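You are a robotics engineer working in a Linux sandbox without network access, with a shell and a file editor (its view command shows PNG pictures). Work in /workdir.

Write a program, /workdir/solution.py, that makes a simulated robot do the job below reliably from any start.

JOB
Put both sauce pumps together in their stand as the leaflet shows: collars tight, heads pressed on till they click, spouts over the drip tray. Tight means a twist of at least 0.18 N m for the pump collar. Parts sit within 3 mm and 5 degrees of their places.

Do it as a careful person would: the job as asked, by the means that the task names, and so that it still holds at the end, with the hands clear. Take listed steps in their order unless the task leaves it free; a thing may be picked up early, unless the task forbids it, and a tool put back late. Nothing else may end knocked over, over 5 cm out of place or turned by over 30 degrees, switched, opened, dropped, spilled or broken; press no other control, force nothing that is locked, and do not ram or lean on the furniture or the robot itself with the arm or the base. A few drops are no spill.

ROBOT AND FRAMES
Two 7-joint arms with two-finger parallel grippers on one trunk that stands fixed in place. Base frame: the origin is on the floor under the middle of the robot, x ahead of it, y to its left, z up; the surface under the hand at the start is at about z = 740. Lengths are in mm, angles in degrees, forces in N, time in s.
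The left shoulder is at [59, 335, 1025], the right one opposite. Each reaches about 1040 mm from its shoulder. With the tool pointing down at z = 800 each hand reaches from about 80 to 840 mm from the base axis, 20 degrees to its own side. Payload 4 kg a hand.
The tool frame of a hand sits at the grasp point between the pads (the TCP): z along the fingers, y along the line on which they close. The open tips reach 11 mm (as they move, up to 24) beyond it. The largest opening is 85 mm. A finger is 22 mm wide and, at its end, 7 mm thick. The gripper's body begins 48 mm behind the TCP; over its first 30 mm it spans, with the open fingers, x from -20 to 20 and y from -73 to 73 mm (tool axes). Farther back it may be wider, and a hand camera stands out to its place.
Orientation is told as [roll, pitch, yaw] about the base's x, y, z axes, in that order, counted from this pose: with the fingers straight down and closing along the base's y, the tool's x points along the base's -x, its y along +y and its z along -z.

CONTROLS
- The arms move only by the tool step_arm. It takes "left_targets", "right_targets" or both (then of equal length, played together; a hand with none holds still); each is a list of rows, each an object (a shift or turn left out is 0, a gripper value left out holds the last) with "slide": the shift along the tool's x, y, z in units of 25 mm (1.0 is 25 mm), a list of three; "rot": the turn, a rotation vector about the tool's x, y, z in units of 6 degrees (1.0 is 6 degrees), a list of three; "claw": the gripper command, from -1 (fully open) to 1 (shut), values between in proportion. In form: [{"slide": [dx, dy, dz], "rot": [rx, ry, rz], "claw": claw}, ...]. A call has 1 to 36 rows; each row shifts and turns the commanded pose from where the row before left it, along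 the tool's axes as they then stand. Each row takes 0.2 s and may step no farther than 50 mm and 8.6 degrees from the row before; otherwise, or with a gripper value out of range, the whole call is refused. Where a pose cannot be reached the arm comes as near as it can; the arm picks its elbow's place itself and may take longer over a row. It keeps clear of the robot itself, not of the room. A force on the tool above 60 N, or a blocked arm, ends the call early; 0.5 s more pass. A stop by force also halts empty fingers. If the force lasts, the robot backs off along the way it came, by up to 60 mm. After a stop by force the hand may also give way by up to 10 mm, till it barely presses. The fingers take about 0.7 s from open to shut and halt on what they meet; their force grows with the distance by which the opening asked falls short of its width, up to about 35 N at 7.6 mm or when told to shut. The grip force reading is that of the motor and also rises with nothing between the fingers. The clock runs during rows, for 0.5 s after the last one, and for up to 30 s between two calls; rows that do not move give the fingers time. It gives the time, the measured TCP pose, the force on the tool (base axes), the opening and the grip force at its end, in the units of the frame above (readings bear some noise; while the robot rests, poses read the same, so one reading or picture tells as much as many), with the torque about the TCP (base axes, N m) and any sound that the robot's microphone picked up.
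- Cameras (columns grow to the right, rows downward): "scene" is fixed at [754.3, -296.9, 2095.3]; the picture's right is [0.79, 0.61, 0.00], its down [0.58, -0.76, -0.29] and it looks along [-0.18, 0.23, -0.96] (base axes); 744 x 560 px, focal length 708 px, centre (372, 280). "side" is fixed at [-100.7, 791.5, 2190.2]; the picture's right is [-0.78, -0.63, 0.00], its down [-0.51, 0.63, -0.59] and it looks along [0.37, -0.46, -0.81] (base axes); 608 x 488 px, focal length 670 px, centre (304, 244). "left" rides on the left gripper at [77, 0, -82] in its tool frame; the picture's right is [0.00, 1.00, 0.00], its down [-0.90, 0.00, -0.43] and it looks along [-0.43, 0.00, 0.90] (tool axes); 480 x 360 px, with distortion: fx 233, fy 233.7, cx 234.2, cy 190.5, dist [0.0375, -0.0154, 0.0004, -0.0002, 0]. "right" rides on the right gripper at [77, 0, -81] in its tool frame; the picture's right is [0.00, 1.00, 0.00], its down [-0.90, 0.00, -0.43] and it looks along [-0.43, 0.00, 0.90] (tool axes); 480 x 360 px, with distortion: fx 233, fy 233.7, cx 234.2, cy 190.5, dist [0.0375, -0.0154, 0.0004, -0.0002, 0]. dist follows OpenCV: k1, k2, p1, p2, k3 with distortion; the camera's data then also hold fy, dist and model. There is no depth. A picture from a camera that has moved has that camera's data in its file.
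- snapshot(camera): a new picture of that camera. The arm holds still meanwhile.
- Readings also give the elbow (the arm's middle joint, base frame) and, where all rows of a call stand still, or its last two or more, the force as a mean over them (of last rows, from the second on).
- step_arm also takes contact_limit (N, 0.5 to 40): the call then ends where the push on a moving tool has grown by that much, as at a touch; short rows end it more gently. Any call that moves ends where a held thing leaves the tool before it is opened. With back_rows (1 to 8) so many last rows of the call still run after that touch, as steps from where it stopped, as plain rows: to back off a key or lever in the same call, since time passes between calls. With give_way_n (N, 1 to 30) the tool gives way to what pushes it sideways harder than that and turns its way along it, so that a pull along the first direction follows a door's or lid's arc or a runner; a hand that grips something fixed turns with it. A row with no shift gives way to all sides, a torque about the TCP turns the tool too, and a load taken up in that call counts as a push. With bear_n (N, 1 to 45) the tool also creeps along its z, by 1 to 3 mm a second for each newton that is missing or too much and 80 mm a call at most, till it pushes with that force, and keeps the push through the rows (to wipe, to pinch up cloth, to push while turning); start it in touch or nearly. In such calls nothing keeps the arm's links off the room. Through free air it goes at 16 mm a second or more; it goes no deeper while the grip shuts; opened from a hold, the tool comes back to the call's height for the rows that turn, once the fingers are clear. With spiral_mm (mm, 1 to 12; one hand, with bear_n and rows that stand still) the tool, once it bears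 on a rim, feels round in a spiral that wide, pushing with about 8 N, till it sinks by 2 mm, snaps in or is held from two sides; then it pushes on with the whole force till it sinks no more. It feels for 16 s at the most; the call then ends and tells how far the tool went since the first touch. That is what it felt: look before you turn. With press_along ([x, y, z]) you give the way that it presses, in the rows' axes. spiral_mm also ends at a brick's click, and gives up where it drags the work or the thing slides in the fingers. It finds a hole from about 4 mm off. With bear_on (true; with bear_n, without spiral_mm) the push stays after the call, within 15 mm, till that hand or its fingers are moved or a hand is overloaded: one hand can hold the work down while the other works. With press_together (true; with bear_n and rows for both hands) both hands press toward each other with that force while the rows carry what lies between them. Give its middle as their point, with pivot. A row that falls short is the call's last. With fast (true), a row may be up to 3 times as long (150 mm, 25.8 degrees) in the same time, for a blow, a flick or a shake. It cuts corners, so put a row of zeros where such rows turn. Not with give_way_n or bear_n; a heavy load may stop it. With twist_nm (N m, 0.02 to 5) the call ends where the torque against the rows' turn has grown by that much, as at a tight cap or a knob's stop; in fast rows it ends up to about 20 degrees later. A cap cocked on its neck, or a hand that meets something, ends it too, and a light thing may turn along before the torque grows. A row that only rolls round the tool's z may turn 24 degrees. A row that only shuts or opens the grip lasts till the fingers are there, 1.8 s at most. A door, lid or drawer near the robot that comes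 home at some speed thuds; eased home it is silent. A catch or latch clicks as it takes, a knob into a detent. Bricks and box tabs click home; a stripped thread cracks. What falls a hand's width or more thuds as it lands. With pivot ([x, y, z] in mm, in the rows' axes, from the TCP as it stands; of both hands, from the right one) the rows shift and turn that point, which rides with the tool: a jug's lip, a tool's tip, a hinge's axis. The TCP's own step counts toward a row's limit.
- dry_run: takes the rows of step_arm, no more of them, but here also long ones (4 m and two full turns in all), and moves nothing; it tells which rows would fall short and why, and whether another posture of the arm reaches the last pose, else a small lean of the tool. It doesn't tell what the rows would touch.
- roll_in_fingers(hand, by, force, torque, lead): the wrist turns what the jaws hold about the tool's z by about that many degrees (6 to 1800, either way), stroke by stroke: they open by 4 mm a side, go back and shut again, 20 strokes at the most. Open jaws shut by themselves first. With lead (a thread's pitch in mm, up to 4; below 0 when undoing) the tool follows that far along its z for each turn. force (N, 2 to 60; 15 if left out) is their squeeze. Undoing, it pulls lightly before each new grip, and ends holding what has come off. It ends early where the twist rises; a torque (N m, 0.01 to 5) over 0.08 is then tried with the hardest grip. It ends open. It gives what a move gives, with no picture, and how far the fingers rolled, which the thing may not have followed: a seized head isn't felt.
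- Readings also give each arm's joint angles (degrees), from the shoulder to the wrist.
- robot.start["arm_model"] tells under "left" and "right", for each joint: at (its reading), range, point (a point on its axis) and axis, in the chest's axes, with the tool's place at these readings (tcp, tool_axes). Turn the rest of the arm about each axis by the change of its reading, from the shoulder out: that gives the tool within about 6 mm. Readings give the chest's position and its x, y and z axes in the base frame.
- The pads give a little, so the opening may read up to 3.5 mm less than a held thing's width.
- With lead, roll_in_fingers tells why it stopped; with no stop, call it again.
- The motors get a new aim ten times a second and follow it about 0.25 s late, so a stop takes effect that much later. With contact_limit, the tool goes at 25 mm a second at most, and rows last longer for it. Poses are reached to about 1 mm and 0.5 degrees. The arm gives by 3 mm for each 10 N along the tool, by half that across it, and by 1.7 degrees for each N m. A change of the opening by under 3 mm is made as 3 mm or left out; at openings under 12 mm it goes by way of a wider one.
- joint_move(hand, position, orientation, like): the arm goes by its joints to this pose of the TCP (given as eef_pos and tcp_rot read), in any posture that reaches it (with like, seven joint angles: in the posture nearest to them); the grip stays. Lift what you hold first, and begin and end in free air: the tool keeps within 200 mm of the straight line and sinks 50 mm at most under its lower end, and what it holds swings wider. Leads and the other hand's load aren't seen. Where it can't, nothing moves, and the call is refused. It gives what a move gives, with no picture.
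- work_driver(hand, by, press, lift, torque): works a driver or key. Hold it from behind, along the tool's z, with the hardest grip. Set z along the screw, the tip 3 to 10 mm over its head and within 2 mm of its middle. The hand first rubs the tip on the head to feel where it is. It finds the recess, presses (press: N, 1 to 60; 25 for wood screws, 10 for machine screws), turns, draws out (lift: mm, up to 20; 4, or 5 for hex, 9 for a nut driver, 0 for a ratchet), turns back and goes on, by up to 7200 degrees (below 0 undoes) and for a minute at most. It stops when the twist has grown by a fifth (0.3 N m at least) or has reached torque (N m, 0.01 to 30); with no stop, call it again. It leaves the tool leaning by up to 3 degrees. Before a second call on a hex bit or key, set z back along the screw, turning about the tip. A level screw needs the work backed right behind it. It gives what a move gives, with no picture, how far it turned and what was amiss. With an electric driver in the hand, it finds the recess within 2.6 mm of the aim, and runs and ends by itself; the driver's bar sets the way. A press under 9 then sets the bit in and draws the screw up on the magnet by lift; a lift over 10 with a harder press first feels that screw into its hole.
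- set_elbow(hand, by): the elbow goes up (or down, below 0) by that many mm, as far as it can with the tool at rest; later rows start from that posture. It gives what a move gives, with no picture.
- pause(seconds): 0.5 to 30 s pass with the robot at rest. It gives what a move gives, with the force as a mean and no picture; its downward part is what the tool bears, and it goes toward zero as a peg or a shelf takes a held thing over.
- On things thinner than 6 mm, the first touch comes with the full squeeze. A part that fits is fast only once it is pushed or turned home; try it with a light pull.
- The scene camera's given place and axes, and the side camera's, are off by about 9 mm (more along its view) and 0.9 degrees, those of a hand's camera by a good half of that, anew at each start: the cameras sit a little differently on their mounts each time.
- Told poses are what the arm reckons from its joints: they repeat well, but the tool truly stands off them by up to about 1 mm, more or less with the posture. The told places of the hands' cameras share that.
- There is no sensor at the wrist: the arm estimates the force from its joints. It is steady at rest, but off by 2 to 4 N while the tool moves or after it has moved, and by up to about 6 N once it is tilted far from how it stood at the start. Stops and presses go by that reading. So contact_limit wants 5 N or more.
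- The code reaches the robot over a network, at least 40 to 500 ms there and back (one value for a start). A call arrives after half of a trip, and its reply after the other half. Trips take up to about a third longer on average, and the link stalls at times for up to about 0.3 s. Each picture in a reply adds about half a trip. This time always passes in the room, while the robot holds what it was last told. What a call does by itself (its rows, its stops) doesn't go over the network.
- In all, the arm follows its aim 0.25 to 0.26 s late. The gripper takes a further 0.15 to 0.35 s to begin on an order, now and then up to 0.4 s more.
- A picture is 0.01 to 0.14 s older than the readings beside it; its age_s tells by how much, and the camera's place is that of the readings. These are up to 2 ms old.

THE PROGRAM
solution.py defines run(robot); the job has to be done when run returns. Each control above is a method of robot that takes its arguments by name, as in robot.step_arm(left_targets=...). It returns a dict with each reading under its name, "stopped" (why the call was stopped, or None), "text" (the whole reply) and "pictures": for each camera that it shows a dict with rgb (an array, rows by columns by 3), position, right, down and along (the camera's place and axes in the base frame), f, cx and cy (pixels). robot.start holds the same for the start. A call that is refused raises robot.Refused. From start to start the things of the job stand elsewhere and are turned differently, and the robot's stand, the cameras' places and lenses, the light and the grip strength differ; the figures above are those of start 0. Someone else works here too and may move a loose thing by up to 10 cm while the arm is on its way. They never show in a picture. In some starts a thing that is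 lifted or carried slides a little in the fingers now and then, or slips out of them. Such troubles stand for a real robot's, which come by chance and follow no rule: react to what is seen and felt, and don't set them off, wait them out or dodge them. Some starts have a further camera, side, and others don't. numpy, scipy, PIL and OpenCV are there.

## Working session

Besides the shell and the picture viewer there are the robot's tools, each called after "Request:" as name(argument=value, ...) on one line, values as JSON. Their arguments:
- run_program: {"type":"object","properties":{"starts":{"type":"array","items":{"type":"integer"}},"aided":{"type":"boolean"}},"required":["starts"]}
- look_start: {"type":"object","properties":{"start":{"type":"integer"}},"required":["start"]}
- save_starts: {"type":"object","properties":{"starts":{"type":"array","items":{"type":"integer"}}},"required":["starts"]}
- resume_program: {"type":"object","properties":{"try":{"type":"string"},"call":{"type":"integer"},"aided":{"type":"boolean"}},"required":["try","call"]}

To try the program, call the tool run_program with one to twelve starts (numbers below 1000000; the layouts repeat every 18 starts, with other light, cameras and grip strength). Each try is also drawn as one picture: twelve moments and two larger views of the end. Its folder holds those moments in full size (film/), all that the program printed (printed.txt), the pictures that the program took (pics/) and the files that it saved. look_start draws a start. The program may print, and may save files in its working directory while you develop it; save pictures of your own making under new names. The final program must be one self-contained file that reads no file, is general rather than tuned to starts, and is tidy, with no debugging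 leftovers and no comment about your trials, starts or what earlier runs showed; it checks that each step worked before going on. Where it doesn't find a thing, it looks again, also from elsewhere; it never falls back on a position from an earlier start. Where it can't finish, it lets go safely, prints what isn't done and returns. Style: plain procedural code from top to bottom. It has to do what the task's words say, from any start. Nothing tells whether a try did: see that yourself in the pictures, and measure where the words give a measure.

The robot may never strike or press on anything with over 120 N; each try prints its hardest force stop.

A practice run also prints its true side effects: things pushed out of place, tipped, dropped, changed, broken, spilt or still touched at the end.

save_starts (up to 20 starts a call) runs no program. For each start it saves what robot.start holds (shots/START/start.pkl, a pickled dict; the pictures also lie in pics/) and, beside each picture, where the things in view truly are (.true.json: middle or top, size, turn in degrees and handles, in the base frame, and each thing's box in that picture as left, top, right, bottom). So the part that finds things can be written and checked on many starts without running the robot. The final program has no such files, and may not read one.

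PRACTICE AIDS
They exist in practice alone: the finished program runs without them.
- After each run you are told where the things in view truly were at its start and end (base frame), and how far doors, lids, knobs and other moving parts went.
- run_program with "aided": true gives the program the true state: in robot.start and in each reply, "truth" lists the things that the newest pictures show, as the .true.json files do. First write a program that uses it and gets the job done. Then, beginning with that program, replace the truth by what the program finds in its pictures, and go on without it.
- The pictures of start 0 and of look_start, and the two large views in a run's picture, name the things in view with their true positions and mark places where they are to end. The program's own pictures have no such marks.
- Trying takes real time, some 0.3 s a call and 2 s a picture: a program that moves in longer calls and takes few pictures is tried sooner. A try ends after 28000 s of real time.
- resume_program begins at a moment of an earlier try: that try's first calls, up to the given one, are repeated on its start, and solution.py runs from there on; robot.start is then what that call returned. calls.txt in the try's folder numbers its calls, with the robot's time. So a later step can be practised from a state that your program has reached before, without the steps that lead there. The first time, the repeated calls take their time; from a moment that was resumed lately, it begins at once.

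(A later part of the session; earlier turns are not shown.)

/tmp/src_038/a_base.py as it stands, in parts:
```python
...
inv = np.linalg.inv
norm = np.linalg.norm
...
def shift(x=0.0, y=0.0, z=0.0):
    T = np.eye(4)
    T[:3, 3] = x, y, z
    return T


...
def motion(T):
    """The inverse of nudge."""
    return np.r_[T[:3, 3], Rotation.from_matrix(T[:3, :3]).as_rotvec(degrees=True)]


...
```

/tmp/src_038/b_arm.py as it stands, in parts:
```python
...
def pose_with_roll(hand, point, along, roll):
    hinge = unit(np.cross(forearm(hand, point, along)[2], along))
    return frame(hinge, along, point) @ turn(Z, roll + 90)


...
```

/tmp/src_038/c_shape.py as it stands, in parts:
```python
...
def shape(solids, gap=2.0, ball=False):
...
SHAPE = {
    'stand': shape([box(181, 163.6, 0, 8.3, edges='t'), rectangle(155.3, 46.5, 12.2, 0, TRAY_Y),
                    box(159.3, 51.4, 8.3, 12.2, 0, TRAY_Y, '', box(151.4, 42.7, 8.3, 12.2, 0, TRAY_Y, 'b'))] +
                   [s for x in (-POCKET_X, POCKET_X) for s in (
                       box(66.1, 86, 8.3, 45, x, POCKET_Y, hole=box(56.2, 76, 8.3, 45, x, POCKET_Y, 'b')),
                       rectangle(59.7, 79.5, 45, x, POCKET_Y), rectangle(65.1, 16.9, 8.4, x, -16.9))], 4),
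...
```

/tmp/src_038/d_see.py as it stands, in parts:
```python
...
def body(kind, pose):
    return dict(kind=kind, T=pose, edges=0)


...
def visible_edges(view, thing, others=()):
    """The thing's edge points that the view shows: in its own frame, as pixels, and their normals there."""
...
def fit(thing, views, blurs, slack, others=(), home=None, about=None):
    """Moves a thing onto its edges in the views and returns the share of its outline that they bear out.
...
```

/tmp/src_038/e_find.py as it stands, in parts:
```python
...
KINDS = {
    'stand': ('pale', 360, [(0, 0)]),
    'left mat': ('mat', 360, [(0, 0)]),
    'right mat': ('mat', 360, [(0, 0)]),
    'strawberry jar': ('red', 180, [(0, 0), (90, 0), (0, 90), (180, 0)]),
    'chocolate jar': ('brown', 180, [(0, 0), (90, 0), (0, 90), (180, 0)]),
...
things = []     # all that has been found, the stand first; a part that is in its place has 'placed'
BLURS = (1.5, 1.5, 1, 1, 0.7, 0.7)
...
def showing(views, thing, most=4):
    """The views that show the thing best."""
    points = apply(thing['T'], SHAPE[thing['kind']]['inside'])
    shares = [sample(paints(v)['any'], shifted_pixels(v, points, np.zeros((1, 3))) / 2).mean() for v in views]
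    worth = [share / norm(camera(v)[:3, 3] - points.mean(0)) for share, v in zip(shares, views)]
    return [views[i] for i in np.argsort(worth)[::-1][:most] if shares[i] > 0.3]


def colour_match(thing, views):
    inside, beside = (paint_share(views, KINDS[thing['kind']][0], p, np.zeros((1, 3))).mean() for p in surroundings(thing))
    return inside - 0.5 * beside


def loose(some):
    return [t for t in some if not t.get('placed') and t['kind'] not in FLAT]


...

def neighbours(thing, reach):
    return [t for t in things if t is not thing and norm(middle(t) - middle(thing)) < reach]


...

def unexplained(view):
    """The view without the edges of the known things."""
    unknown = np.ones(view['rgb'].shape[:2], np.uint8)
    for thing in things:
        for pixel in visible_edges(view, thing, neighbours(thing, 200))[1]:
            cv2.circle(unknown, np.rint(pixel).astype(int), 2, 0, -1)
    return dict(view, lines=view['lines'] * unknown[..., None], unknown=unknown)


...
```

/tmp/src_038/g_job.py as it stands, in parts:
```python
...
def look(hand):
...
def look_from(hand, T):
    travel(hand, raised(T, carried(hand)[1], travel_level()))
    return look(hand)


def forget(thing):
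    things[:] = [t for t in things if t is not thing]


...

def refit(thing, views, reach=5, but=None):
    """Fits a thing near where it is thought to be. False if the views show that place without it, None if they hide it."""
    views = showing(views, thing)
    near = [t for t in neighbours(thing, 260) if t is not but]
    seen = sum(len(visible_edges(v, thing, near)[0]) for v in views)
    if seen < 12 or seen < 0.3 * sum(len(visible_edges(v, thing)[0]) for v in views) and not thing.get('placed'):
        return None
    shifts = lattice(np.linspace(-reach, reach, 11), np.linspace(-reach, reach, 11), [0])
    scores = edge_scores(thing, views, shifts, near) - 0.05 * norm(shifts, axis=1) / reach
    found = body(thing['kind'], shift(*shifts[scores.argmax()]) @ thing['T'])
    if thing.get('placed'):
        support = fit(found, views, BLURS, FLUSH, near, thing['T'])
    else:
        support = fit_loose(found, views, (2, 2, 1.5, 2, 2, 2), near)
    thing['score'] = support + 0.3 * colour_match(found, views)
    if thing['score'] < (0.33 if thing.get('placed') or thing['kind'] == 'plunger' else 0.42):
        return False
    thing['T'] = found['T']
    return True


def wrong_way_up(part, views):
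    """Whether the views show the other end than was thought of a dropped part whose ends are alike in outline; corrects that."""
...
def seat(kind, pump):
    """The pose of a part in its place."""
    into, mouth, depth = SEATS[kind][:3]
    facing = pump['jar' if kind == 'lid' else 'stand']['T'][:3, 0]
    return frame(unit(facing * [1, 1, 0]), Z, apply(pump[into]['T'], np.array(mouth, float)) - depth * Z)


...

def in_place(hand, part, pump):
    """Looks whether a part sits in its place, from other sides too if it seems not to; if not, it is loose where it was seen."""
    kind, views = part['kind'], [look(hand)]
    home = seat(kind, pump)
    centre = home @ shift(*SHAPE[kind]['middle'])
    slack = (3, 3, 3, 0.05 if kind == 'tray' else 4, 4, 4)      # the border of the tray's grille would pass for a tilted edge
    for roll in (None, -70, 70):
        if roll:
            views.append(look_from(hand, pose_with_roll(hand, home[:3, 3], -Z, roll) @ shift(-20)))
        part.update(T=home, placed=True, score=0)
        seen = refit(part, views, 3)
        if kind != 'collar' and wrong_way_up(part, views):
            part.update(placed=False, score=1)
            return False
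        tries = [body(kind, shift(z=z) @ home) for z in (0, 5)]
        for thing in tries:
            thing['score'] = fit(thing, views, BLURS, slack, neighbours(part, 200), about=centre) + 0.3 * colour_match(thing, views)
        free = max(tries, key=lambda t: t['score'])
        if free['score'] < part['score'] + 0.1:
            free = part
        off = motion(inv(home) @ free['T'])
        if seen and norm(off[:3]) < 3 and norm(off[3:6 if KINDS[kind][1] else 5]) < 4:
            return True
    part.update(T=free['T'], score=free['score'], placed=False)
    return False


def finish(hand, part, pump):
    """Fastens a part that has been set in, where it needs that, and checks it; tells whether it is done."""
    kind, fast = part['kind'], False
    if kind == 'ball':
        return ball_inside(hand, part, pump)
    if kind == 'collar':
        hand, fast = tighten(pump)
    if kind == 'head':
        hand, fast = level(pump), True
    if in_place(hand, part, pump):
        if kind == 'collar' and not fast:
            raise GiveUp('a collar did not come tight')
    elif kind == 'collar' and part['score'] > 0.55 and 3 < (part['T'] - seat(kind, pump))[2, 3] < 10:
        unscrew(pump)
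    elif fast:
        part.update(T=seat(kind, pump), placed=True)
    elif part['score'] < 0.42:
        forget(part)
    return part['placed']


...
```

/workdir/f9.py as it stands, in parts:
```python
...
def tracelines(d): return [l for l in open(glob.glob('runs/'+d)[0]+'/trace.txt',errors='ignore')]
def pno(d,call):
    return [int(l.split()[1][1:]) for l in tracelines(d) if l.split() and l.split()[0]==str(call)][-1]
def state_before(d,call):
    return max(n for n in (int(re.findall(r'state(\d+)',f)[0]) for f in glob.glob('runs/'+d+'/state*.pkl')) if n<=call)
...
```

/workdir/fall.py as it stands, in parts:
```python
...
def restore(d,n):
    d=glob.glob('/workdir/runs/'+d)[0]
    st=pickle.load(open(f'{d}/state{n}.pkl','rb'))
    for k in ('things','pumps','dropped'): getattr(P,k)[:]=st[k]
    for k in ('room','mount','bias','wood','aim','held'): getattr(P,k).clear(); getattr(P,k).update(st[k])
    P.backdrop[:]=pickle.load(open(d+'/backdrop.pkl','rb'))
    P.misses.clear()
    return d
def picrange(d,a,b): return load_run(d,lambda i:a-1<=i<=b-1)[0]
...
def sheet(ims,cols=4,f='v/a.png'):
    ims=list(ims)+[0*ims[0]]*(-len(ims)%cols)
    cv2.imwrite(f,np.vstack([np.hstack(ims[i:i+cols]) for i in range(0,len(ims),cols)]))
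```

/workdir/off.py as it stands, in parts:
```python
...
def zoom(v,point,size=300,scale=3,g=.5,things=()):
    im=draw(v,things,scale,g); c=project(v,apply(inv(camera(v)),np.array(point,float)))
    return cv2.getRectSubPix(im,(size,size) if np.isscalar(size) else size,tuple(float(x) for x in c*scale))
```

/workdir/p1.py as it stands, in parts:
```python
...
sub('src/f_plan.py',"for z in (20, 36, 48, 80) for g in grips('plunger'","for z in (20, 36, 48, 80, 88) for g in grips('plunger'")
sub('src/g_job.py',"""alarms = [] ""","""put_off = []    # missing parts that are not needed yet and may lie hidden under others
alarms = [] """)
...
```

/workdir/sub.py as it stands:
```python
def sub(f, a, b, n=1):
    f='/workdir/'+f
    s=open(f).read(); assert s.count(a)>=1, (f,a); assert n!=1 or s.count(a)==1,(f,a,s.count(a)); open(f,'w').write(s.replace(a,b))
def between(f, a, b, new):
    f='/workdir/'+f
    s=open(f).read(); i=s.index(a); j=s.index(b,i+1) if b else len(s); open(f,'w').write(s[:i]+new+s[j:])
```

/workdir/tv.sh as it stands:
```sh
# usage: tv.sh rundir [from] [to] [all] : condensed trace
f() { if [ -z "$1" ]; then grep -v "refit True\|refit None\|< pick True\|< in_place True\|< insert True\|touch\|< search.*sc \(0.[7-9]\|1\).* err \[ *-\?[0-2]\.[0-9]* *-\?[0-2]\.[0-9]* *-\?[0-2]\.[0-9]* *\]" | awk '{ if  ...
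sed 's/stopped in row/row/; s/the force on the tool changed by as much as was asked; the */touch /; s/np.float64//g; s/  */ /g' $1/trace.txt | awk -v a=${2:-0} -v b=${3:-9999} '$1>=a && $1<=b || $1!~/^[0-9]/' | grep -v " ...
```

```bash
cd /workdir && ./tv.sh runs/038_start280 332 362 all | cut -c1-175; ./tv.sh runs/038_start282 550 620 all | grep -v refit | cut -c1-200 | grep "drag\|step_arm"
cat > f46.py <<'E'
from f9 import *
ims=[]
d='038_start280'; full=restore(d,state_before(d,360)); p=pno(d,360); V=picrange(full,p-2,p)
pump=[p for p in pumps if 'barrel' not in p][0]; t=body('barrel',seat('barrel',pump))
ims+=[zoom(v,t['T'][:3,3]+[0,0,85],(400,350),4,things=[t]) for v in V]+[zoom(V[0],t['T'][:3,3]+[0,0,85],(400,350),4)]
d='038_start277'; full=restore(d,state_before(d,151)); p=pno(d,200); V=picrange(full,p-30,p)
t=body('lid',shift(495,-25,790)); S=showing(V,t,4)
ims+=[zoom(v,(495,-25,790),(400,350),2.5) for v in S]
d='038_start282'; full=restore(d,state_before(d,523)); p=pno(d,523); V=picrange(full,p-9,p)
t=body('head',shift(421,-43,756)); S=showing(V,t,4)
ims+=[zoom(v,(421,-43,756),(400,350),2) for v in S]
sheet(ims,4)
E
rm -f v/a.png; python f46.py
```

```text
 332 p99 613.9 < comb barrel [ 600. -174.6 762.6] yaw -121 tilt 84.7 sc 0.90 | err [-0. 0.4 0.6] tyaw -131.0 ttilt 87 edges 630 at [ 593.7 -170.7 762.8] cpu 3
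 332 p99 613.9 < look_for missing [] cpu 9
 333 p99 613.9 < make_plan right price 19.6 tilt 75 w 30 at [ 593.8 -170.8 763.3] 
 336 p100 623.1 < refit True barrel [ 599.6 -174.4 763.4] yaw 149 tilt 81.2 sc 0.92 | err [-0.4 0.6 1.4] tyaw -131.0 ttilt 87 
 338 p101 624.5 < refit True barrel [ 600.3 -174.6 763.6] yaw 149 tilt 77.3 sc 0.74 | err [0.3 0.4 1.6] tyaw -131.0 ttilt 87 
 338 p101 624.5 < refit True barrel [ 600. -174.5 763.6] yaw 149 tilt 78.2 sc 0.84 | err [-0. 0.5 1.6] tyaw -131.0 ttilt 87 
 341 p101 629.5 < pick True w 42.8 28.8 
 345 p102 639.3 in hand moved(tool) [ 3.3 0.2 -1.2] [-0. 5.1 0.2] w 28.8 barrel [482.5 -39.7 915.9] yaw -0 tilt 5.1 sc 0.58 | err [-4.5 0.3 -3.1] tyaw 17.0 ttilt 9
 345 p102 639.3 < refit None stand [493.1 -3.4 762.5] yaw 180 tilt 0.0 sc 0.00 | err [0.1 0.6 0.5] tyaw 180.0 ttilt 0 
 345 p102 639.3 < refit None lid [445.2 -39.5 832.2] yaw 179 tilt 0.0 sc 0.86 | err [-0.8 0.5 0.2] tyaw 179.0 ttilt 0 
 348 p103 641.6 in hand moved(tool) [-1. 0.1 1.3] [ 0. -1.3 -0.1] w 28.8 barrel [446.8 -40.3 898.8] yaw -0 tilt 1.4 sc 0.64 | err [-2.2 0.7 -2.2] tyaw 17.0 ttilt 4
 349 p103 641.6 ! step_arm right {'contact_limit': 6} row 10 (right hand): touch [] [427.6, -39.9, 872.6] F [-1.7, 2.1, -2.6] w 28.0
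 349 p103 645.9 < insert True w 42.8 28.0 
 352 p104 648.5 < refit True barrel [440.6 -39.9 805.8] yaw 180 tilt 0.0 sc 0.53 | err [-4.4 0.1 -0.2] tyaw 17.0 ttilt 0 
 357 p105 657.1 < refit True barrel [444.6 -40.2 805.8] yaw 180 tilt 0.0 sc 0.55 | err [-0.4 -0.2 -0.2] tyaw 17.0 ttilt 0 
 360 p106 663.9 < refit True barrel [444.4 -39.8 805.9] yaw 180 tilt 0.0 sc 0.52 | err [-0.6 0.2 -0.1] tyaw 17.0 ttilt 0 
 360 p106 663.9 < in_place False w 42.8 42.8 
 360 p106 663.9 < make_plan NONE cpu 4
 360 p106 663.9 > look_for missing ['barrel']
 550 p159 1135.4 > drag_out head [412.8 -31.4 754.4] yaw -124 tilt 76.7 sc 0.87 | err [-0.2 -1.4 -0.6] tyaw -124.0 ttilt 77
 550 p159 1135.4 < dragging ('right', (10.732759400109583), [array([447.8, -47.6, 792.4]), array([477.2, -64.6, 792.4])], array([-0.4, 0.4, -0.8])) cpu 10
 553 p159 1162.6 ! step_arm right {'contact_limit': 6} row 3 (right hand): touch [] [447.8, -48.5, 798.9] F [-0.5, 1.3, 1.6] w 0.0
 554 p159 1164.1 ! step_arm right {'bear_n': 8} None [] [447.8, -48.0, 798.8] F [-2.3, 0.2, 8.5] w 0.0
 555 p159 1166.3 ! step_arm right {'bear_n': 8} None [] [477.2, -66.2, 791.8] F [-0.3, 0.5, 4.8] w 0.0
 583 p169 1227.7 > drag_out head [414.5 -30.5 754.5] yaw -125 tilt 76.8 sc 0.82 | err [-0.5 -0.5 -0.5] tyaw -125.0 ttilt 77
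 583 p169 1227.7 < dragging ('right', (9.679685116470896), [array([446.8, -43.3, 795. ]), array([470.9, -67.4, 795. ])], array([-0.3, 0.3, -0.9])) cpu 10
 586 p169 1253.4 ! step_arm right {'contact_limit': 6} row 4 (right hand): touch [] [446.3, -43.5, 799.2] F [0.5, -0.4, 1.9] w 0.0
 587 p169 1255.0 ! step_arm right {'bear_n': 8} None [] [446.8, -43.3, 798.9] F [-0.5, -0.4, 6.9] w 0.0
 588 p169 1257.2 ! step_arm right {'bear_n': 8} None [] [471.2, -67.4, 793.4] F [-0.7, 1.5, 6.8] w 0.0
 616 p179 1317.2 > drag_out head [413.4 -32.8 754.4] yaw -125 tilt 76.7 sc 0.83 | err [-0.6 -0.8 -0.6] tyaw -124.0 ttilt 77
 616 p179 1317.2 < dragging ('right', (6.806306937974282), [array([445. , -46.2, 794.9]), array([474.5, -63.2, 794.9])], array([-0.3, 0.3, -0.9])) cpu 10
 619 p179 1343.6 ! step_arm right {'contact_limit': 6} row 4 (right hand): touch [] [445.5, -45.0, 799.4] F [1.0, -0.5, 0.3] w 0.0
 620 p179 1345.3 ! step_arm right {'bear_n': 8} None [] [446.2, -44.3, 798.6] F [-0.1, -0.6, 7.9] w 0.0Traceback (most recent call last):
  File "/workdir/f46.py", line 6, in <module>
    d='038_start277'; full=restore(d,state_before(d,151)); p=pno(d,200); V=picrange(full,p-30,p)
                                                             ~~~^^^^^^^
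  File "/workdir/f9.py", line 4, in pno
    return [int(l.split()[1][1:]) for l in tracelines(d) if l.split() and l.split()[0]==str(call)][-1]
           ~~~~~~~~~~~~~~~~~~~~~~~~~~~~~~~~~~~~~~~~~~~~~~~~~~~~~~~~~~~~~~~~~~~~~~~~~~~~~~~~~~~~~~~^^^^
IndexError: list index out of range
```

View /workdir/v/a.png

```text
The path /workdir/v/a.png does not exist. Please provide a valid path.
```

```bash
cd /workdir && sed -i 's/p=pno(d,200)/p=pno(d,211)/' f46.py && python f46.py; grep "comb" runs/038_start277/trace.txt | cut -c1-190
```

```text
 176 p57   381.7   < comb {'score': 0, 'edges': 0} edges 0 at [ 285. -280.  745.] 
 186 p60   407.5   < comb {'score': 0, 'edges': 0} edges 0 at [795. 155. 745.] cpu 3
 195 p63   433.0   < comb {'score': 0, 'edges': 0} edges 0 at [590. 315. 745.] cpu 3
 237 p80   530.1   < comb {'score': 0, 'edges': 0} edges 0 at [685. -80. 745.] cpu 3
 247 p83   557.3   < comb {'score': 0, 'edges': 0} edges 0 at [800. 145. 745.] cpu 3
 257 p86   587.8   < comb {'score': 0, 'edges': 0} edges 0 at [235. -15. 745.] cpu 3
 302 p103  688.0   < comb {'score': 0, 'edges': 0} edges 0 at [800. 145. 745.] cpu 3
 312 p106  717.8   < comb {'score': 0, 'edges': 0} edges 0 at [255. -15. 745.] cpu 4
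 321 p109  744.1   < comb {'score': 0, 'edges': 0} edges 0 at [770. 505. 745.] cpu 4
```

View /workdir/v/a.png

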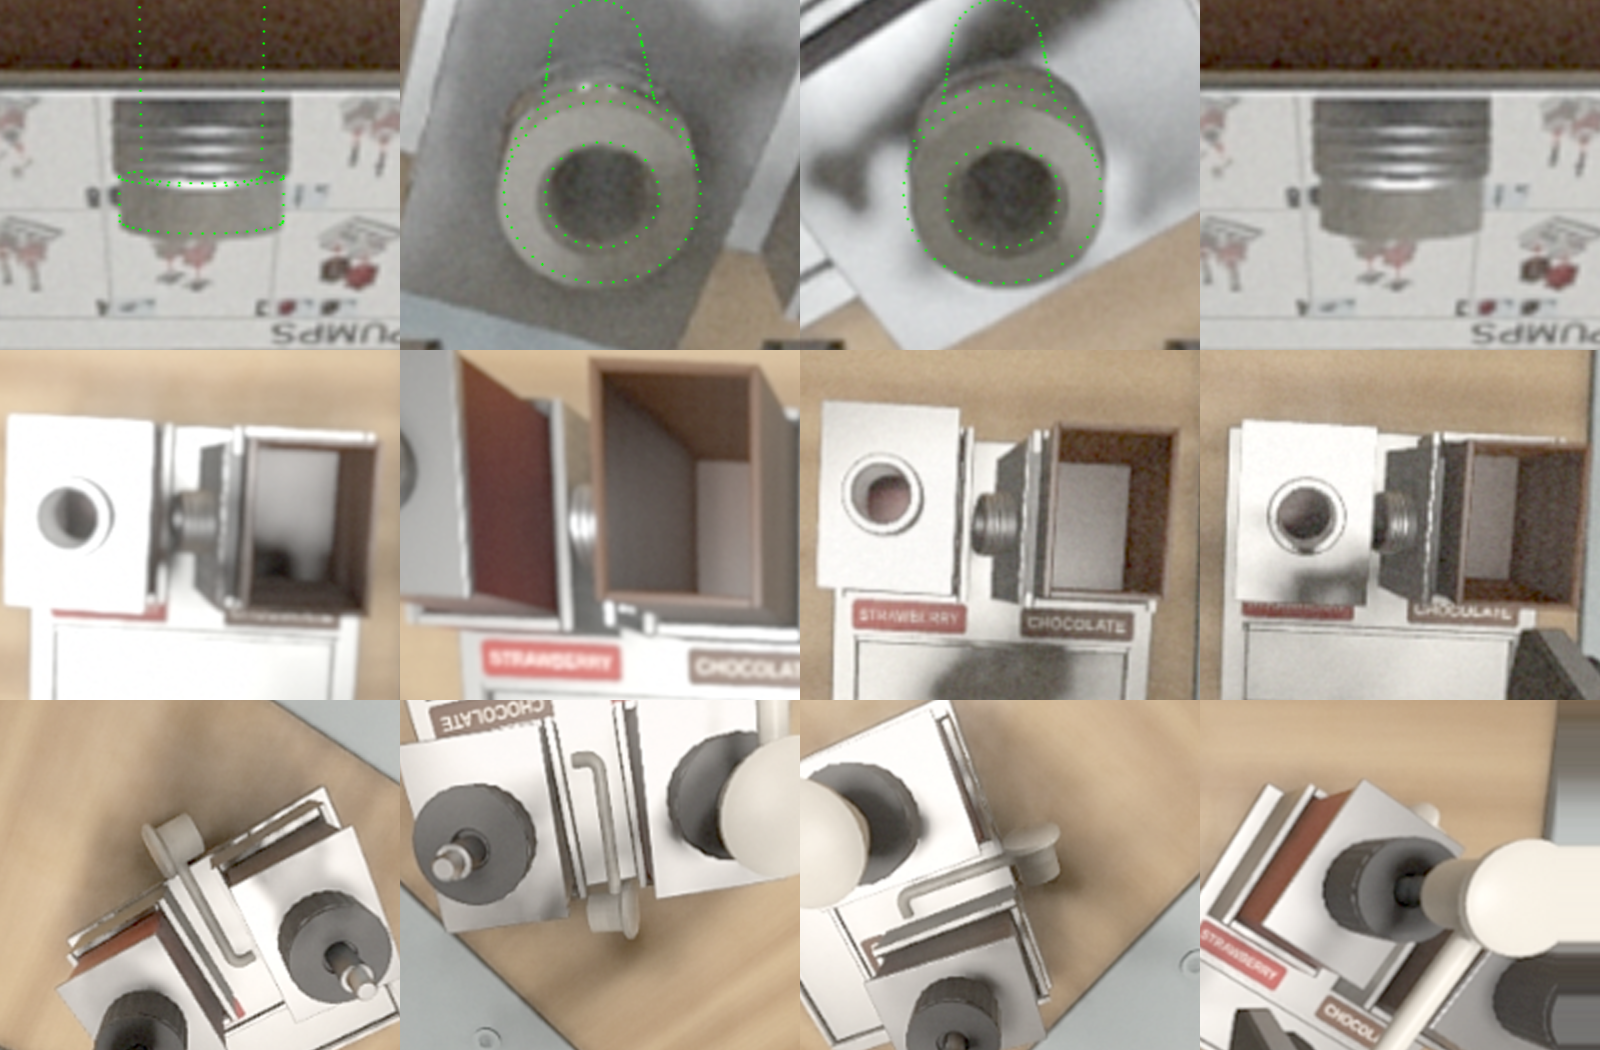

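```bash
cd /workdir && cat > f47.py <<'E'
from f9 import *
# present / absent scores at the seat, from the in_place views
NEXT={'jar':'lid','lid':'barrel','barrel':'plunger','plunger':'collar','collar':'head'}
def test(kind,pump,V):
    home=seat(kind,pump); part=dict(body(kind,home),placed=True,score=0)
    seen=refit(part,V,3); s1=part['score']
    p2=dict(body(kind,home),placed=True,score=0); refit(p2,[unexplained(v) for v in V],3)
    return s1,p2['score']
R={}
for d in sys.argv[1:]:
  for full in sorted(glob.glob('runs/'+d)):
    d=full[5:]; L=[l.split() for l in tracelines(d)]
    inst=[(int(l[0]),l[-1]) for l in L if '==' in l]
    for (n,kind),(n2,_) in zip(inst,inst[1:]):
        ps=[int(l[1][1:]) for l in L if len(l)>5 and l[4]=='in_place' and l[5]=='True' and n<int(l[0])<=n2]
        if not ps: continue
        restore(d,n); before=[set(p) for p in pumps]; restore(d,n2); pump=[p for p,b in zip(pumps,before) if set(p)!=b][0]
        V=picrange(full,ps[-1],ps[-1]); part=pump[kind]
        if kind in NEXT: R.setdefault((NEXT[kind],'absent'),[]).append(test(NEXT[kind],pump,V))
        forget(part); R.setdefault((kind,'present'),[]).append(test(part['kind'],pump,V))
for k in sorted(R): a=np.array(R[k]); print(k,len(a),np.percentile(a[:,0],[0,10,50,90,100]),np.percentile(a[:,1],[0,10,50,90,100]))
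E
time python f47.py '033*' '031*'
```

```text
('barrel', 'absent') 36 [0.37 0.41 0.48 0.56 0.6 ] [0.16 0.2  0.24 0.34 0.4 ]
('barrel', 'present') 36 [0.58 0.59 0.68 0.78 0.84] [0.53 0.65 0.74 0.9  0.96]
('collar', 'absent') 36 [0.26 0.28 0.34 0.41 0.41] [0.15 0.16 0.22 0.31 0.35]
('collar', 'present') 36 [0.62 0.67 0.74 0.83 0.93] [0.64 0.72 0.83 0.91 0.99]
('head', 'absent') 36 [0.05 0.1  0.15 0.22 0.26] [0.06 0.1  0.14 0.18 0.22]
('head', 'present') 35 [0.59 0.65 0.76 0.84 0.88] [0.64 0.72 0.82 0.88 0.92]
('jar', 'present') 36 [0.52 0.56 0.75 0.84 0.86] [0.54 0.57 0.76 0.83 0.89]
('lid', 'absent') 36 [0.25 0.29 0.34 0.44 0.47] [0.08 0.11 0.19 0.25 0.32]
('lid', 'present') 36 [0.68 0.76 0.84 0.9  0.92] [0.7  0.78 0.84 0.9  0.92]
('plunger', 'absent') 36 [0.2  0.23 0.28 0.33 0.35] [0.09 0.12 0.15 0.19 0.23]
('plunger', 'present') 36 [0.48 0.52 0.61 0.71 0.77] [0.45 0.47 0.54 0.68 0.73]
real	1m7.051s
user	1m3.895s
sys	0m3.019s
```

```bash
cd /workdir && python - <<'E'
from sub import *
sub('src/e_find.py','''def unexplained(view):
    """The view without the edges of the known things."""
    unknown = np.ones(view['rgb'].shape[:2], np.uint8)
    for thing in things:
''','''def unexplained(view, but=None):
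    """The view without the edges of the known things."""
    unknown = np.ones(view['rgb'].shape[:2], np.uint8)
    for thing in (t for t in things if t is not but):
''')
between('src/g_job.py','def in_place(','def finish(','''def in_place(hand, part, pump):
    """Looks whether a part sits in its place, from other sides too if it seems not to; if not, it is loose where it was seen."""
    kind, views, new = part['kind'], [], []
    home = seat(kind, pump)
    centre = home @ shift(*SHAPE[kind]['middle'])
    # A barrel or plunger that is down is held straight; the border of the tray's grille would pass for a tilted edge.
    slack = (3, 3, 3) + {'barrel': (0.05, 0.05, 4), 'plunger': (0.05, 0.05, 4), 'tray': (0.05, 4, 4)}.get(kind, (4, 4, 4))
    for roll in (None, -70, 70):
        part.update(T=home, placed=True, score=0)
        views.append(look_from(hand, pose_with_roll(hand, home[:3, 3], -Z, roll) @ shift(-20)) if roll else look(hand))
        new.append(unexplained(views[-1], but=part))
        refit(part, new, 3)
        if kind != 'collar' and wrong_way_up(part, views):
            part.update(placed=False, score=1)
            return False
        tries = [body(kind, shift(z=z) @ home) for z in (0, 5)]
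        for thing in tries:
            thing['score'] = fit(thing, new, BLURS, slack, neighbours(part, 200), about=centre) + 0.3 * colour_match(thing, new)
        free = max(tries, key=lambda t: t['score'])
        if free['score'] < part['score'] + 0.1:
            free = part
        off = motion(inv(home) @ free['T'])
        if free['score'] > least_score(kind) and norm(off[:3]) < 3 and norm(off[3:6 if KINDS[kind][1] else 5]) < 4:
            return True
    part.update(T=free['T'], score=free['score'], placed=False)
    return False


''')
sub('src/g_job.py','''def refit(thing, views, reach=5, but=None):''','''def least_score(kind):
    """How well the views have to bear out a part that is there; a plunger's edges are faint."""
    return 0.33 if kind == 'plunger' else 0.42


def refit(thing, views, reach=5, but=None):''')
sub('src/g_job.py',"(0.33 if thing.get('placed') or thing['kind'] == 'plunger' else 0.42)","(0.33 if thing.get('placed') else least_score(thing['kind']))")
sub('src/g_job.py',"elif part['score'] < 0.42:","elif part['score'] < least_score(kind):")
E
cat > f48.py <<'E'
from f9 import *
# in_place on the recorded views of every call of it
def check(full,pa,pb,kind,pump,part):
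    V=picrange(full,pa,pb); it=iter(V); n=[0]
    def nxt(*a):
        n[0]+=1
        return next(it,V[-1])
    P.look=P.look_from=nxt
    ok=in_place('left',part,pump); return ok,n[0],len(V),part['score']
NEXT={'jar':'lid','lid':'barrel','barrel':'plunger','plunger':'collar','collar':'head'}
R={}
for d in sys.argv[1:]:
  for full in sorted(glob.glob('runs/'+d)):
    d=full[5:]; L=[l.split() for l in tracelines(d)]
    inst=[(int(l[0]),l[-1]) for l in L if '==' in l]
    for (n,kind),(n2,_) in zip(inst,inst[1:]):
        ps=[(l[3],int(l[1][1:])) for l in L if len(l)>4 and l[4]=='in_place' and n<int(l[0])<=n2]
        if not ps: continue
        restore(d,n); before=[set(p) for p in pumps]; restore(d,n2); pump=[p for p,b in zip(pumps,before) if set(p)!=b][0]
        pa,pb=ps[-2][1]+1,ps[-1][1]; part=pump[kind]
        if kind in NEXT:
            q=body(NEXT[kind],seat(NEXT[kind],pump)); things.append(q); r=check(full,pa,pb,NEXT[kind],pump,q); forget(q)
            R.setdefault((NEXT[kind],'absent'),[]).append(r)
            if r[0]: print('FALSE YES',d,n,NEXT[kind],r)
        r=check(full,pa,pb,kind,pump,part); R.setdefault((kind,'present'),[]).append(r)
        if not r[0] or r[2]>1: print('NO' if not r[0] else 'multi',d,n,kind,r)
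for k in sorted(R): a=np.array(R[k]); print(k,len(a),a[:,0].mean().round(2),np.percentile(a[:,3],[0,10,50,90,100]))
d='038_start280'; full=restore(d,state_before(d,360)); pump=[p for p in pumps if 'barrel' not in p][0]; part=[t for t in loose(things) if t['kind']=='barrel'][0]
print(check(full,104,106,'barrel',pump,part))
E
export OMP_NUM_THREADS=1; python -c "import off"; (python f48.py '033*' '031*' > /tmp/o1 2>&1 &  sleep 2; python f48.py '038*' '032*' > /tmp/o2 2>&1; wait; cat /tmp/o1 /tmp/o2)
```

```text
FALSE YES 033_start268 104 barrel (True, 1, 1, np.float64(0.43432646982587836))
FALSE YES 033_start268 123 barrel (True, 1, 1, np.float64(0.47137800238508737))
FALSE YES 033_start269 101 barrel (True, 1, 1, np.float64(0.4475803495697641))
FALSE YES 033_start270 187 barrel (True, 3, 1, np.float64(0.42175413122596556))
FALSE YES 033_start271 115 barrel (True, 1, 1, np.float64(0.4443890858756448))
FALSE YES 033_start273 121 barrel (True, 1, 1, np.float64(0.49223791436201714))
FALSE YES 033_start274 99 barrel (True, 1, 1, np.float64(0.4442742421479916))
FALSE YES 033_start274 117 barrel (True, 1, 1, np.float64(0.5045639744878991))
FALSE YES 033_start275 100 barrel (True, 1, 1, np.float64(0.49399263414117234))
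FALSE YES 031_start249 118 barrel (True, 2, 1, np.float64(0.43402586052487735))
FALSE YES 031_start250 154 barrel (True, 1, 1, np.float64(0.46137463017411384))
FALSE YES 031_start251 103 barrel (True, 1, 1, np.float64(0.4680322166764222))
FALSE YES 031_start252 191 barrel (True, 1, 1, np.float64(0.5263904312168374))
multi 031_start252 210 barrel (True, 1, 2, np.float64(0.7533562308608706))
multi 031_start253 79 jar (True, 1, 2, np.float64(0.49494811757876744))
FALSE YES 031_start253 122 barrel (True, 1, 1, np.float64(0.4491245871866536))
FALSE YES 031_start255 238 barrel (True, 1, 1, np.float64(0.43585984125174454))
FALSE YES 031_start256 102 barrel (True, 1, 1, np.float64(0.5057598425595673))
FALSE YES 031_start256 120 barrel (True, 1, 1, np.float64(0.47115444913264304))
FALSE YES 031_start257 100 barrel (True, 1, 1, np.float64(0.514436174050795))
('barrel', 'absent') 36 0.5 [0.3  0.34 0.44 0.51 0.59]
('barrel', 'present') 36 1.0 [0.58 0.66 0.74 0.84 0.91]
('collar', 'absent') 36 0.0 [0.25 0.3  0.35 0.43 0.46]
('collar', 'present') 36 1.0 [0.65 0.7  0.77 0.84 0.96]
('head', 'absent') 36 0.0 [0.06 0.11 0.15 0.21 0.24]
('head', 'present') 35 1.0 [0.61 0.68 0.76 0.85 0.9 ]
('jar', 'present') 36 1.0 [0.49 0.57 0.75 0.85 0.87]
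('lid', 'absent') 36 0.0 [0.24 0.28 0.36 0.46 0.62]
('lid', 'present') 36 1.0 [0.69 0.77 0.85 0.91 0.92]
('plunger', 'absent') 36 0.0 [0.11 0.14 0.21 0.25 0.27]
('plunger', 'present') 36 1.0 [0.43 0.46 0.56 0.68 0.76]
(True, 1, 3, np.float64(0.5822117541553242))
FALSE YES 038_start276 153 barrel (True, 2, 1, np.float64(0.42532974645943505))
FALSE YES 038_start278 282 barrel (True, 1, 1, np.float64(0.438669324392032))
FALSE YES 038_start278 302 barrel (True, 1, 1, np.float64(0.43155843829039015))
multi 038_start278 471 barrel (True, 2, 2, np.float64(0.5849024771924946))
FALSE YES 038_start279 164 barrel (True, 1, 1, np.float64(0.5042593590708728))
NO 038_start279 241 barrel (False, 3, 1, np.float64(0.6560131372294657))
FALSE YES 038_start280 172 barrel (True, 1, 1, np.float64(0.4513123675717441))
FALSE YES 038_start281 243 barrel (True, 1, 1, np.float64(0.5423358048271172))
FALSE YES 038_start283 117 barrel (True, 1, 1, np.float64(0.5789522811368766))
FALSE YES 038_start284 118 barrel (True, 2, 1, np.float64(0.4235803794607983))
FALSE YES 032_start258 124 barrel (True, 1, 1, np.float64(0.4859618910816507))
multi 032_start259 240 barrel (True, 1, 2, np.float64(0.5625917372814879))
FALSE YES 032_start260 137 barrel (True, 1, 1, np.float64(0.4568227174693289))
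FALSE YES 032_start261 103 barrel (True, 2, 1, np.float64(0.4229488019236008))
FALSE YES 032_start264 80 lid (True, 1, 1, np.float64(0.45610596157101724))
FALSE YES 032_start264 117 barrel (True, 3, 1, np.float64(0.43973811549778274))
FALSE YES 032_start265 163 barrel (True, 1, 1, np.float64(0.4705863162448862))
FALSE YES 032_start266 199 barrel (True, 3, 1, np.float64(0.42521202225120286))
('barrel', 'absent') 33 0.42 [0.32 0.34 0.42 0.5  0.58]
('barrel', 'present') 31 0.97 [0.56 0.64 0.75 0.85 0.94]
('collar', 'absent') 29 0.0 [0.22 0.29 0.36 0.42 0.47]
('collar', 'present') 28 1.0 [0.68 0.71 0.78 0.86 0.88]
('head', 'absent') 28 0.0 [0.09 0.09 0.16 0.2  0.24]
('head', 'present') 26 1.0 [0.68 0.74 0.79 0.87 0.89]
('jar', 'present') 35 1.0 [0.57 0.65 0.76 0.82 0.9 ]
('lid', 'absent') 35 0.03 [0.27 0.29 0.35 0.42 0.54]
('lid', 'present') 33 1.0 [0.7  0.76 0.83 0.89 0.92]
('plunger', 'absent') 31 0.0 [0.1  0.14 0.22 0.26 0.33]
('plunger', 'present') 29 1.0 [0.44 0.5  0.61 0.69 0.75]
(True, 1, 3, np.float64(0.5822117541553242))
```

```bash
cd /workdir && python - <<'E'
from sub import *
sub('src/g_job.py',"if free['score'] > least_score(kind) and norm","if part['score'] > least_score(kind) and norm")
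E
export OMP_NUM_THREADS=1; python -c "import off"; (python f48.py '033*' '031*' '029*' > /tmp/o1 2>&1 &  sleep 2; python f48.py '038*' '032*' '030*' > /tmp/o2 2>&1; wait; cat /tmp/o1 /tmp/o2)
```

```text
FALSE YES 033_start268 104 barrel (True, 1, 1, np.float64(0.43432646982587836))
FALSE YES 033_start268 123 barrel (True, 1, 1, np.float64(0.47137800238508737))
FALSE YES 033_start269 101 barrel (True, 1, 1, np.float64(0.4475803495697641))
FALSE YES 033_start270 187 barrel (True, 3, 1, np.float64(0.42175413122596556))
FALSE YES 033_start271 115 barrel (True, 1, 1, np.float64(0.4443890858756448))
FALSE YES 033_start273 121 barrel (True, 1, 1, np.float64(0.49223791436201714))
FALSE YES 033_start274 99 barrel (True, 1, 1, np.float64(0.4442742421479916))
FALSE YES 033_start274 117 barrel (True, 1, 1, np.float64(0.5045639744878991))
FALSE YES 033_start275 100 barrel (True, 1, 1, np.float64(0.49399263414117234))
FALSE YES 031_start249 118 barrel (True, 2, 1, np.float64(0.43402586052487735))
FALSE YES 031_start250 154 barrel (True, 1, 1, np.float64(0.46137463017411384))
FALSE YES 031_start251 103 barrel (True, 1, 1, np.float64(0.4680322166764222))
FALSE YES 031_start252 191 barrel (True, 1, 1, np.float64(0.5263904312168374))
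multi 031_start252 210 barrel (True, 1, 2, np.float64(0.7533562308608706))
multi 031_start253 79 jar (True, 1, 2, np.float64(0.49494811757876744))
FALSE YES 031_start253 122 barrel (True, 1, 1, np.float64(0.4491245871866536))
FALSE YES 031_start255 238 barrel (True, 1, 1, np.float64(0.43585984125174454))
FALSE YES 031_start256 102 barrel (True, 1, 1, np.float64(0.5057598425595673))
FALSE YES 031_start256 120 barrel (True, 1, 1, np.float64(0.47115444913264304))
FALSE YES 031_start257 100 barrel (True, 1, 1, np.float64(0.514436174050795))
FALSE YES 029_start232 221 barrel (True, 1, 1, np.float64(0.48341437887594657))
FALSE YES 029_start233 138 barrel (True, 1, 1, np.float64(0.43383758368724545))
FALSE YES 029_start234 120 barrel (True, 1, 1, np.float64(0.44144922898031796))
FALSE YES 029_start235 103 barrel (True, 1, 1, np.float64(0.43385513083738303))
FALSE YES 029_start237 122 barrel (True, 1, 1, np.float64(0.4817651115485765))
FALSE YES 029_start238 100 barrel (True, 1, 1, np.float64(0.4676136988534411))
FALSE YES 029_start238 118 barrel (True, 2, 1, np.float64(0.4464305138568937))
FALSE YES 029_start239 101 barrel (True, 1, 1, np.float64(0.47413002460715276))
FALSE YES 029_start239 121 barrel (True, 1, 1, np.float64(0.4941336732527667))
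('barrel', 'absent') 54 0.5 [0.3  0.34 0.43 0.51 0.59]
('barrel', 'present') 54 1.0 [0.58 0.65 0.74 0.83 0.91]
('collar', 'absent') 54 0.0 [0.25 0.31 0.36 0.42 0.46]
('collar', 'present') 54 1.0 [0.62 0.68 0.77 0.83 0.96]
('head', 'absent') 54 0.0 [0.06 0.11 0.16 0.21 0.24]
('head', 'present') 53 1.0 [0.61 0.68 0.78 0.85 0.9 ]
('jar', 'present') 54 1.0 [0.49 0.56 0.75 0.85 0.87]
('lid', 'absent') 54 0.0 [0.24 0.29 0.36 0.46 0.62]
('lid', 'present') 54 1.0 [0.69 0.77 0.85 0.9  0.92]
('plunger', 'absent') 54 0.0 [0.11 0.13 0.21 0.25 0.27]
('plunger', 'present') 54 1.0 [0.43 0.48 0.58 0.69 0.76]
(True, 1, 3, np.float64(0.5822117541553242))
FALSE YES 038_start276 153 barrel (True, 2, 1, np.float64(0.42532974645943505))
FALSE YES 038_start278 282 barrel (True, 1, 1, np.float64(0.438669324392032))
FALSE YES 038_start278 302 barrel (True, 1, 1, np.float64(0.43155843829039015))
multi 038_start278 471 barrel (True, 2, 2, np.float64(0.5849024771924946))
FALSE YES 038_start279 164 barrel (True, 1, 1, np.float64(0.5042593590708728))
NO 038_start279 241 barrel (False, 3, 1, np.float64(0.6560131372294657))
FALSE YES 038_start280 172 barrel (True, 1, 1, np.float64(0.4513123675717441))
FALSE YES 038_start281 243 barrel (True, 1, 1, np.float64(0.5423358048271172))
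FALSE YES 038_start283 117 barrel (True, 1, 1, np.float64(0.5789522811368766))
FALSE YES 038_start284 118 barrel (True, 2, 1, np.float64(0.4235803794607983))
FALSE YES 032_start258 124 barrel (True, 1, 1, np.float64(0.4859618910816507))
multi 032_start259 240 barrel (True, 1, 2, np.float64(0.5625917372814879))
FALSE YES 032_start260 137 barrel (True, 1, 1, np.float64(0.4568227174693289))
FALSE YES 032_start261 103 barrel (True, 2, 1, np.float64(0.4229488019236008))
FALSE YES 032_start264 80 lid (True, 1, 1, np.float64(0.45610596157101724))
FALSE YES 032_start264 117 barrel (True, 3, 1, np.float64(0.43973811549778274))
FALSE YES 032_start265 163 barrel (True, 1, 1, np.float64(0.4705863162448862))
FALSE YES 032_start266 199 barrel (True, 3, 1, np.float64(0.42521202225120286))
FALSE YES 030_start240 191 barrel (True, 3, 1, np.float64(0.42684776663582413))
FALSE YES 030_start243 188 barrel (True, 1, 1, np.float64(0.4305601117320836))
FALSE YES 030_start244 128 barrel (True, 1, 1, np.float64(0.4996671049028184))
FALSE YES 030_start245 104 barrel (True, 1, 1, np.float64(0.42595167346516))
FALSE YES 030_start245 170 barrel (True, 1, 1, np.float64(0.5384598572380092))
multi 030_start246 272 barrel (True, 1, 3, np.float64(0.6521397157903941))
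FALSE YES 030_start247 137 barrel (True, 1, 1, np.float64(0.5127325795304771))
FALSE YES 030_start248 99 barrel (True, 2, 1, np.float64(0.4241439184644975))
('barrel', 'absent') 51 0.41 [0.32 0.34 0.42 0.51 0.58]
('barrel', 'present') 47 0.98 [0.51 0.63 0.75 0.86 0.94]
('collar', 'absent') 39 0.0 [0.22 0.29 0.36 0.42 0.47]
('collar', 'present') 36 1.0 [0.64 0.68 0.78 0.86 0.89]
('head', 'absent') 36 0.0 [0.08 0.09 0.17 0.22 0.28]
('head', 'present') 34 1.0 [0.61 0.72 0.78 0.86 0.89]
('jar', 'present') 53 1.0 [0.5  0.62 0.76 0.81 0.9 ]
('lid', 'absent') 53 0.02 [0.27 0.29 0.36 0.42 0.54]
('lid', 'present') 51 1.0 [0.7  0.76 0.82 0.89 0.92]
('plunger', 'absent') 47 0.0 [0.1  0.15 0.22 0.26 0.33]
('plunger', 'present') 39 1.0 [0.4  0.49 0.61 0.7  0.82]
(True, 1, 3, np.float64(0.5822117541553242))
```

```bash
cd /workdir && python - <<'E'
from sub import *
sub('src/e_find.py','''    for thing in (t for t in things if t is not but):
        for pixel in visible_edges(view, thing, neighbours(thing, 200))[1]:''','''    for thing in (t for t in things if t is not but):
        for pixel in visible_edges(view, thing, neighbours(thing, 200, but))[1]:''')
sub('src/e_find.py','''def neighbours(thing, reach):
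    return [t for t in things if t is not thing and norm''','''def neighbours(thing, reach, but=None):
    return [t for t in things if t is not thing and t is not but and norm''')
sub('src/g_job.py',"near = [t for t in neighbours(thing, 260) if t is not but]","near = neighbours(thing, 260, but)")
E
export OMP_NUM_THREADS=1; python -c "import off"; (python f48.py '033*' '031*' '029*' > /tmp/o1 2>&1 &  sleep 2; python f48.py '038*' '032*' '030*' > /tmp/o2 2>&1; wait; cat /tmp/o1 /tmp/o2 | cut -c1-100 | tail -50)
```

```text
NO 033_start274 247 plunger (False, 3, 1, np.float64(0.6365674263289586))
multi 031_start252 210 barrel (True, 1, 2, np.float64(0.7348213400864639))
multi 031_start253 79 jar (True, 1, 2, np.float64(0.539510503982449))
FALSE YES 031_start257 120 barrel (True, 2, 1, np.float64(0.4237247044271567))
FALSE YES 029_start239 101 barrel (True, 2, 1, np.float64(0.437475403992369))
('barrel', 'absent') 54 0.04 [0.15 0.2  0.28 0.38 0.44]
('barrel', 'present') 54 1.0 [0.53 0.64 0.75 0.9  0.96]
('collar', 'absent') 54 0.0 [0.15 0.17 0.25 0.35 0.4 ]
('collar', 'present') 54 1.0 [0.62 0.7  0.83 0.89 0.99]
('head', 'absent') 54 0.0 [0.06 0.1  0.16 0.2  0.24]
('head', 'present') 53 1.0 [0.64 0.72 0.81 0.88 0.92]
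('jar', 'present') 54 1.0 [0.53 0.56 0.76 0.85 0.93]
('lid', 'absent') 54 0.0 [0.08 0.11 0.19 0.27 0.33]
('lid', 'present') 54 1.0 [0.7  0.78 0.83 0.9  0.92]
('plunger', 'absent') 54 0.0 [0.1  0.12 0.17 0.21 0.26]
('plunger', 'present') 54 0.98 [0.45 0.49 0.58 0.69 0.77]
(True, 1, 3, np.float64(0.5822117541553242))
FALSE YES 038_start278 302 barrel (True, 1, 1, np.float64(0.4544720507687546))
multi 038_start278 471 barrel (True, 2, 2, np.float64(0.5694515858160148))
NO 038_start279 241 barrel (False, 3, 1, np.float64(0.6560131372294657))
multi 032_start259 240 barrel (True, 1, 2, np.float64(0.5625917372814879))
multi 030_start246 272 barrel (True, 1, 3, np.float64(0.6521397157903941))
('barrel', 'absent') 51 0.02 [0.14 0.2  0.27 0.37 0.46]
('barrel', 'present') 47 0.98 [0.51 0.61 0.79 0.96 1.03]
('collar', 'absent') 39 0.0 [0.16 0.19 0.22 0.31 0.36]
('collar', 'present') 36 1.0 [0.66 0.71 0.81 0.91 0.94]
('head', 'absent') 36 0.0 [0.07 0.1  0.15 0.22 0.26]
('head', 'present') 34 1.0 [0.61 0.73 0.81 0.89 0.92]
('jar', 'present') 53 1.0 [0.53 0.62 0.76 0.83 0.91]
('lid', 'absent') 53 0.0 [0.06 0.12 0.19 0.26 0.33]
('lid', 'present') 51 1.0 [0.7  0.77 0.83 0.89 0.92]
('plunger', 'absent') 47 0.0 [0.09 0.12 0.16 0.21 0.26]
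('plunger', 'present') 39 1.0 [0.37 0.51 0.61 0.73 0.82]
(True, 1, 3, np.float64(0.5822117541553242))
```

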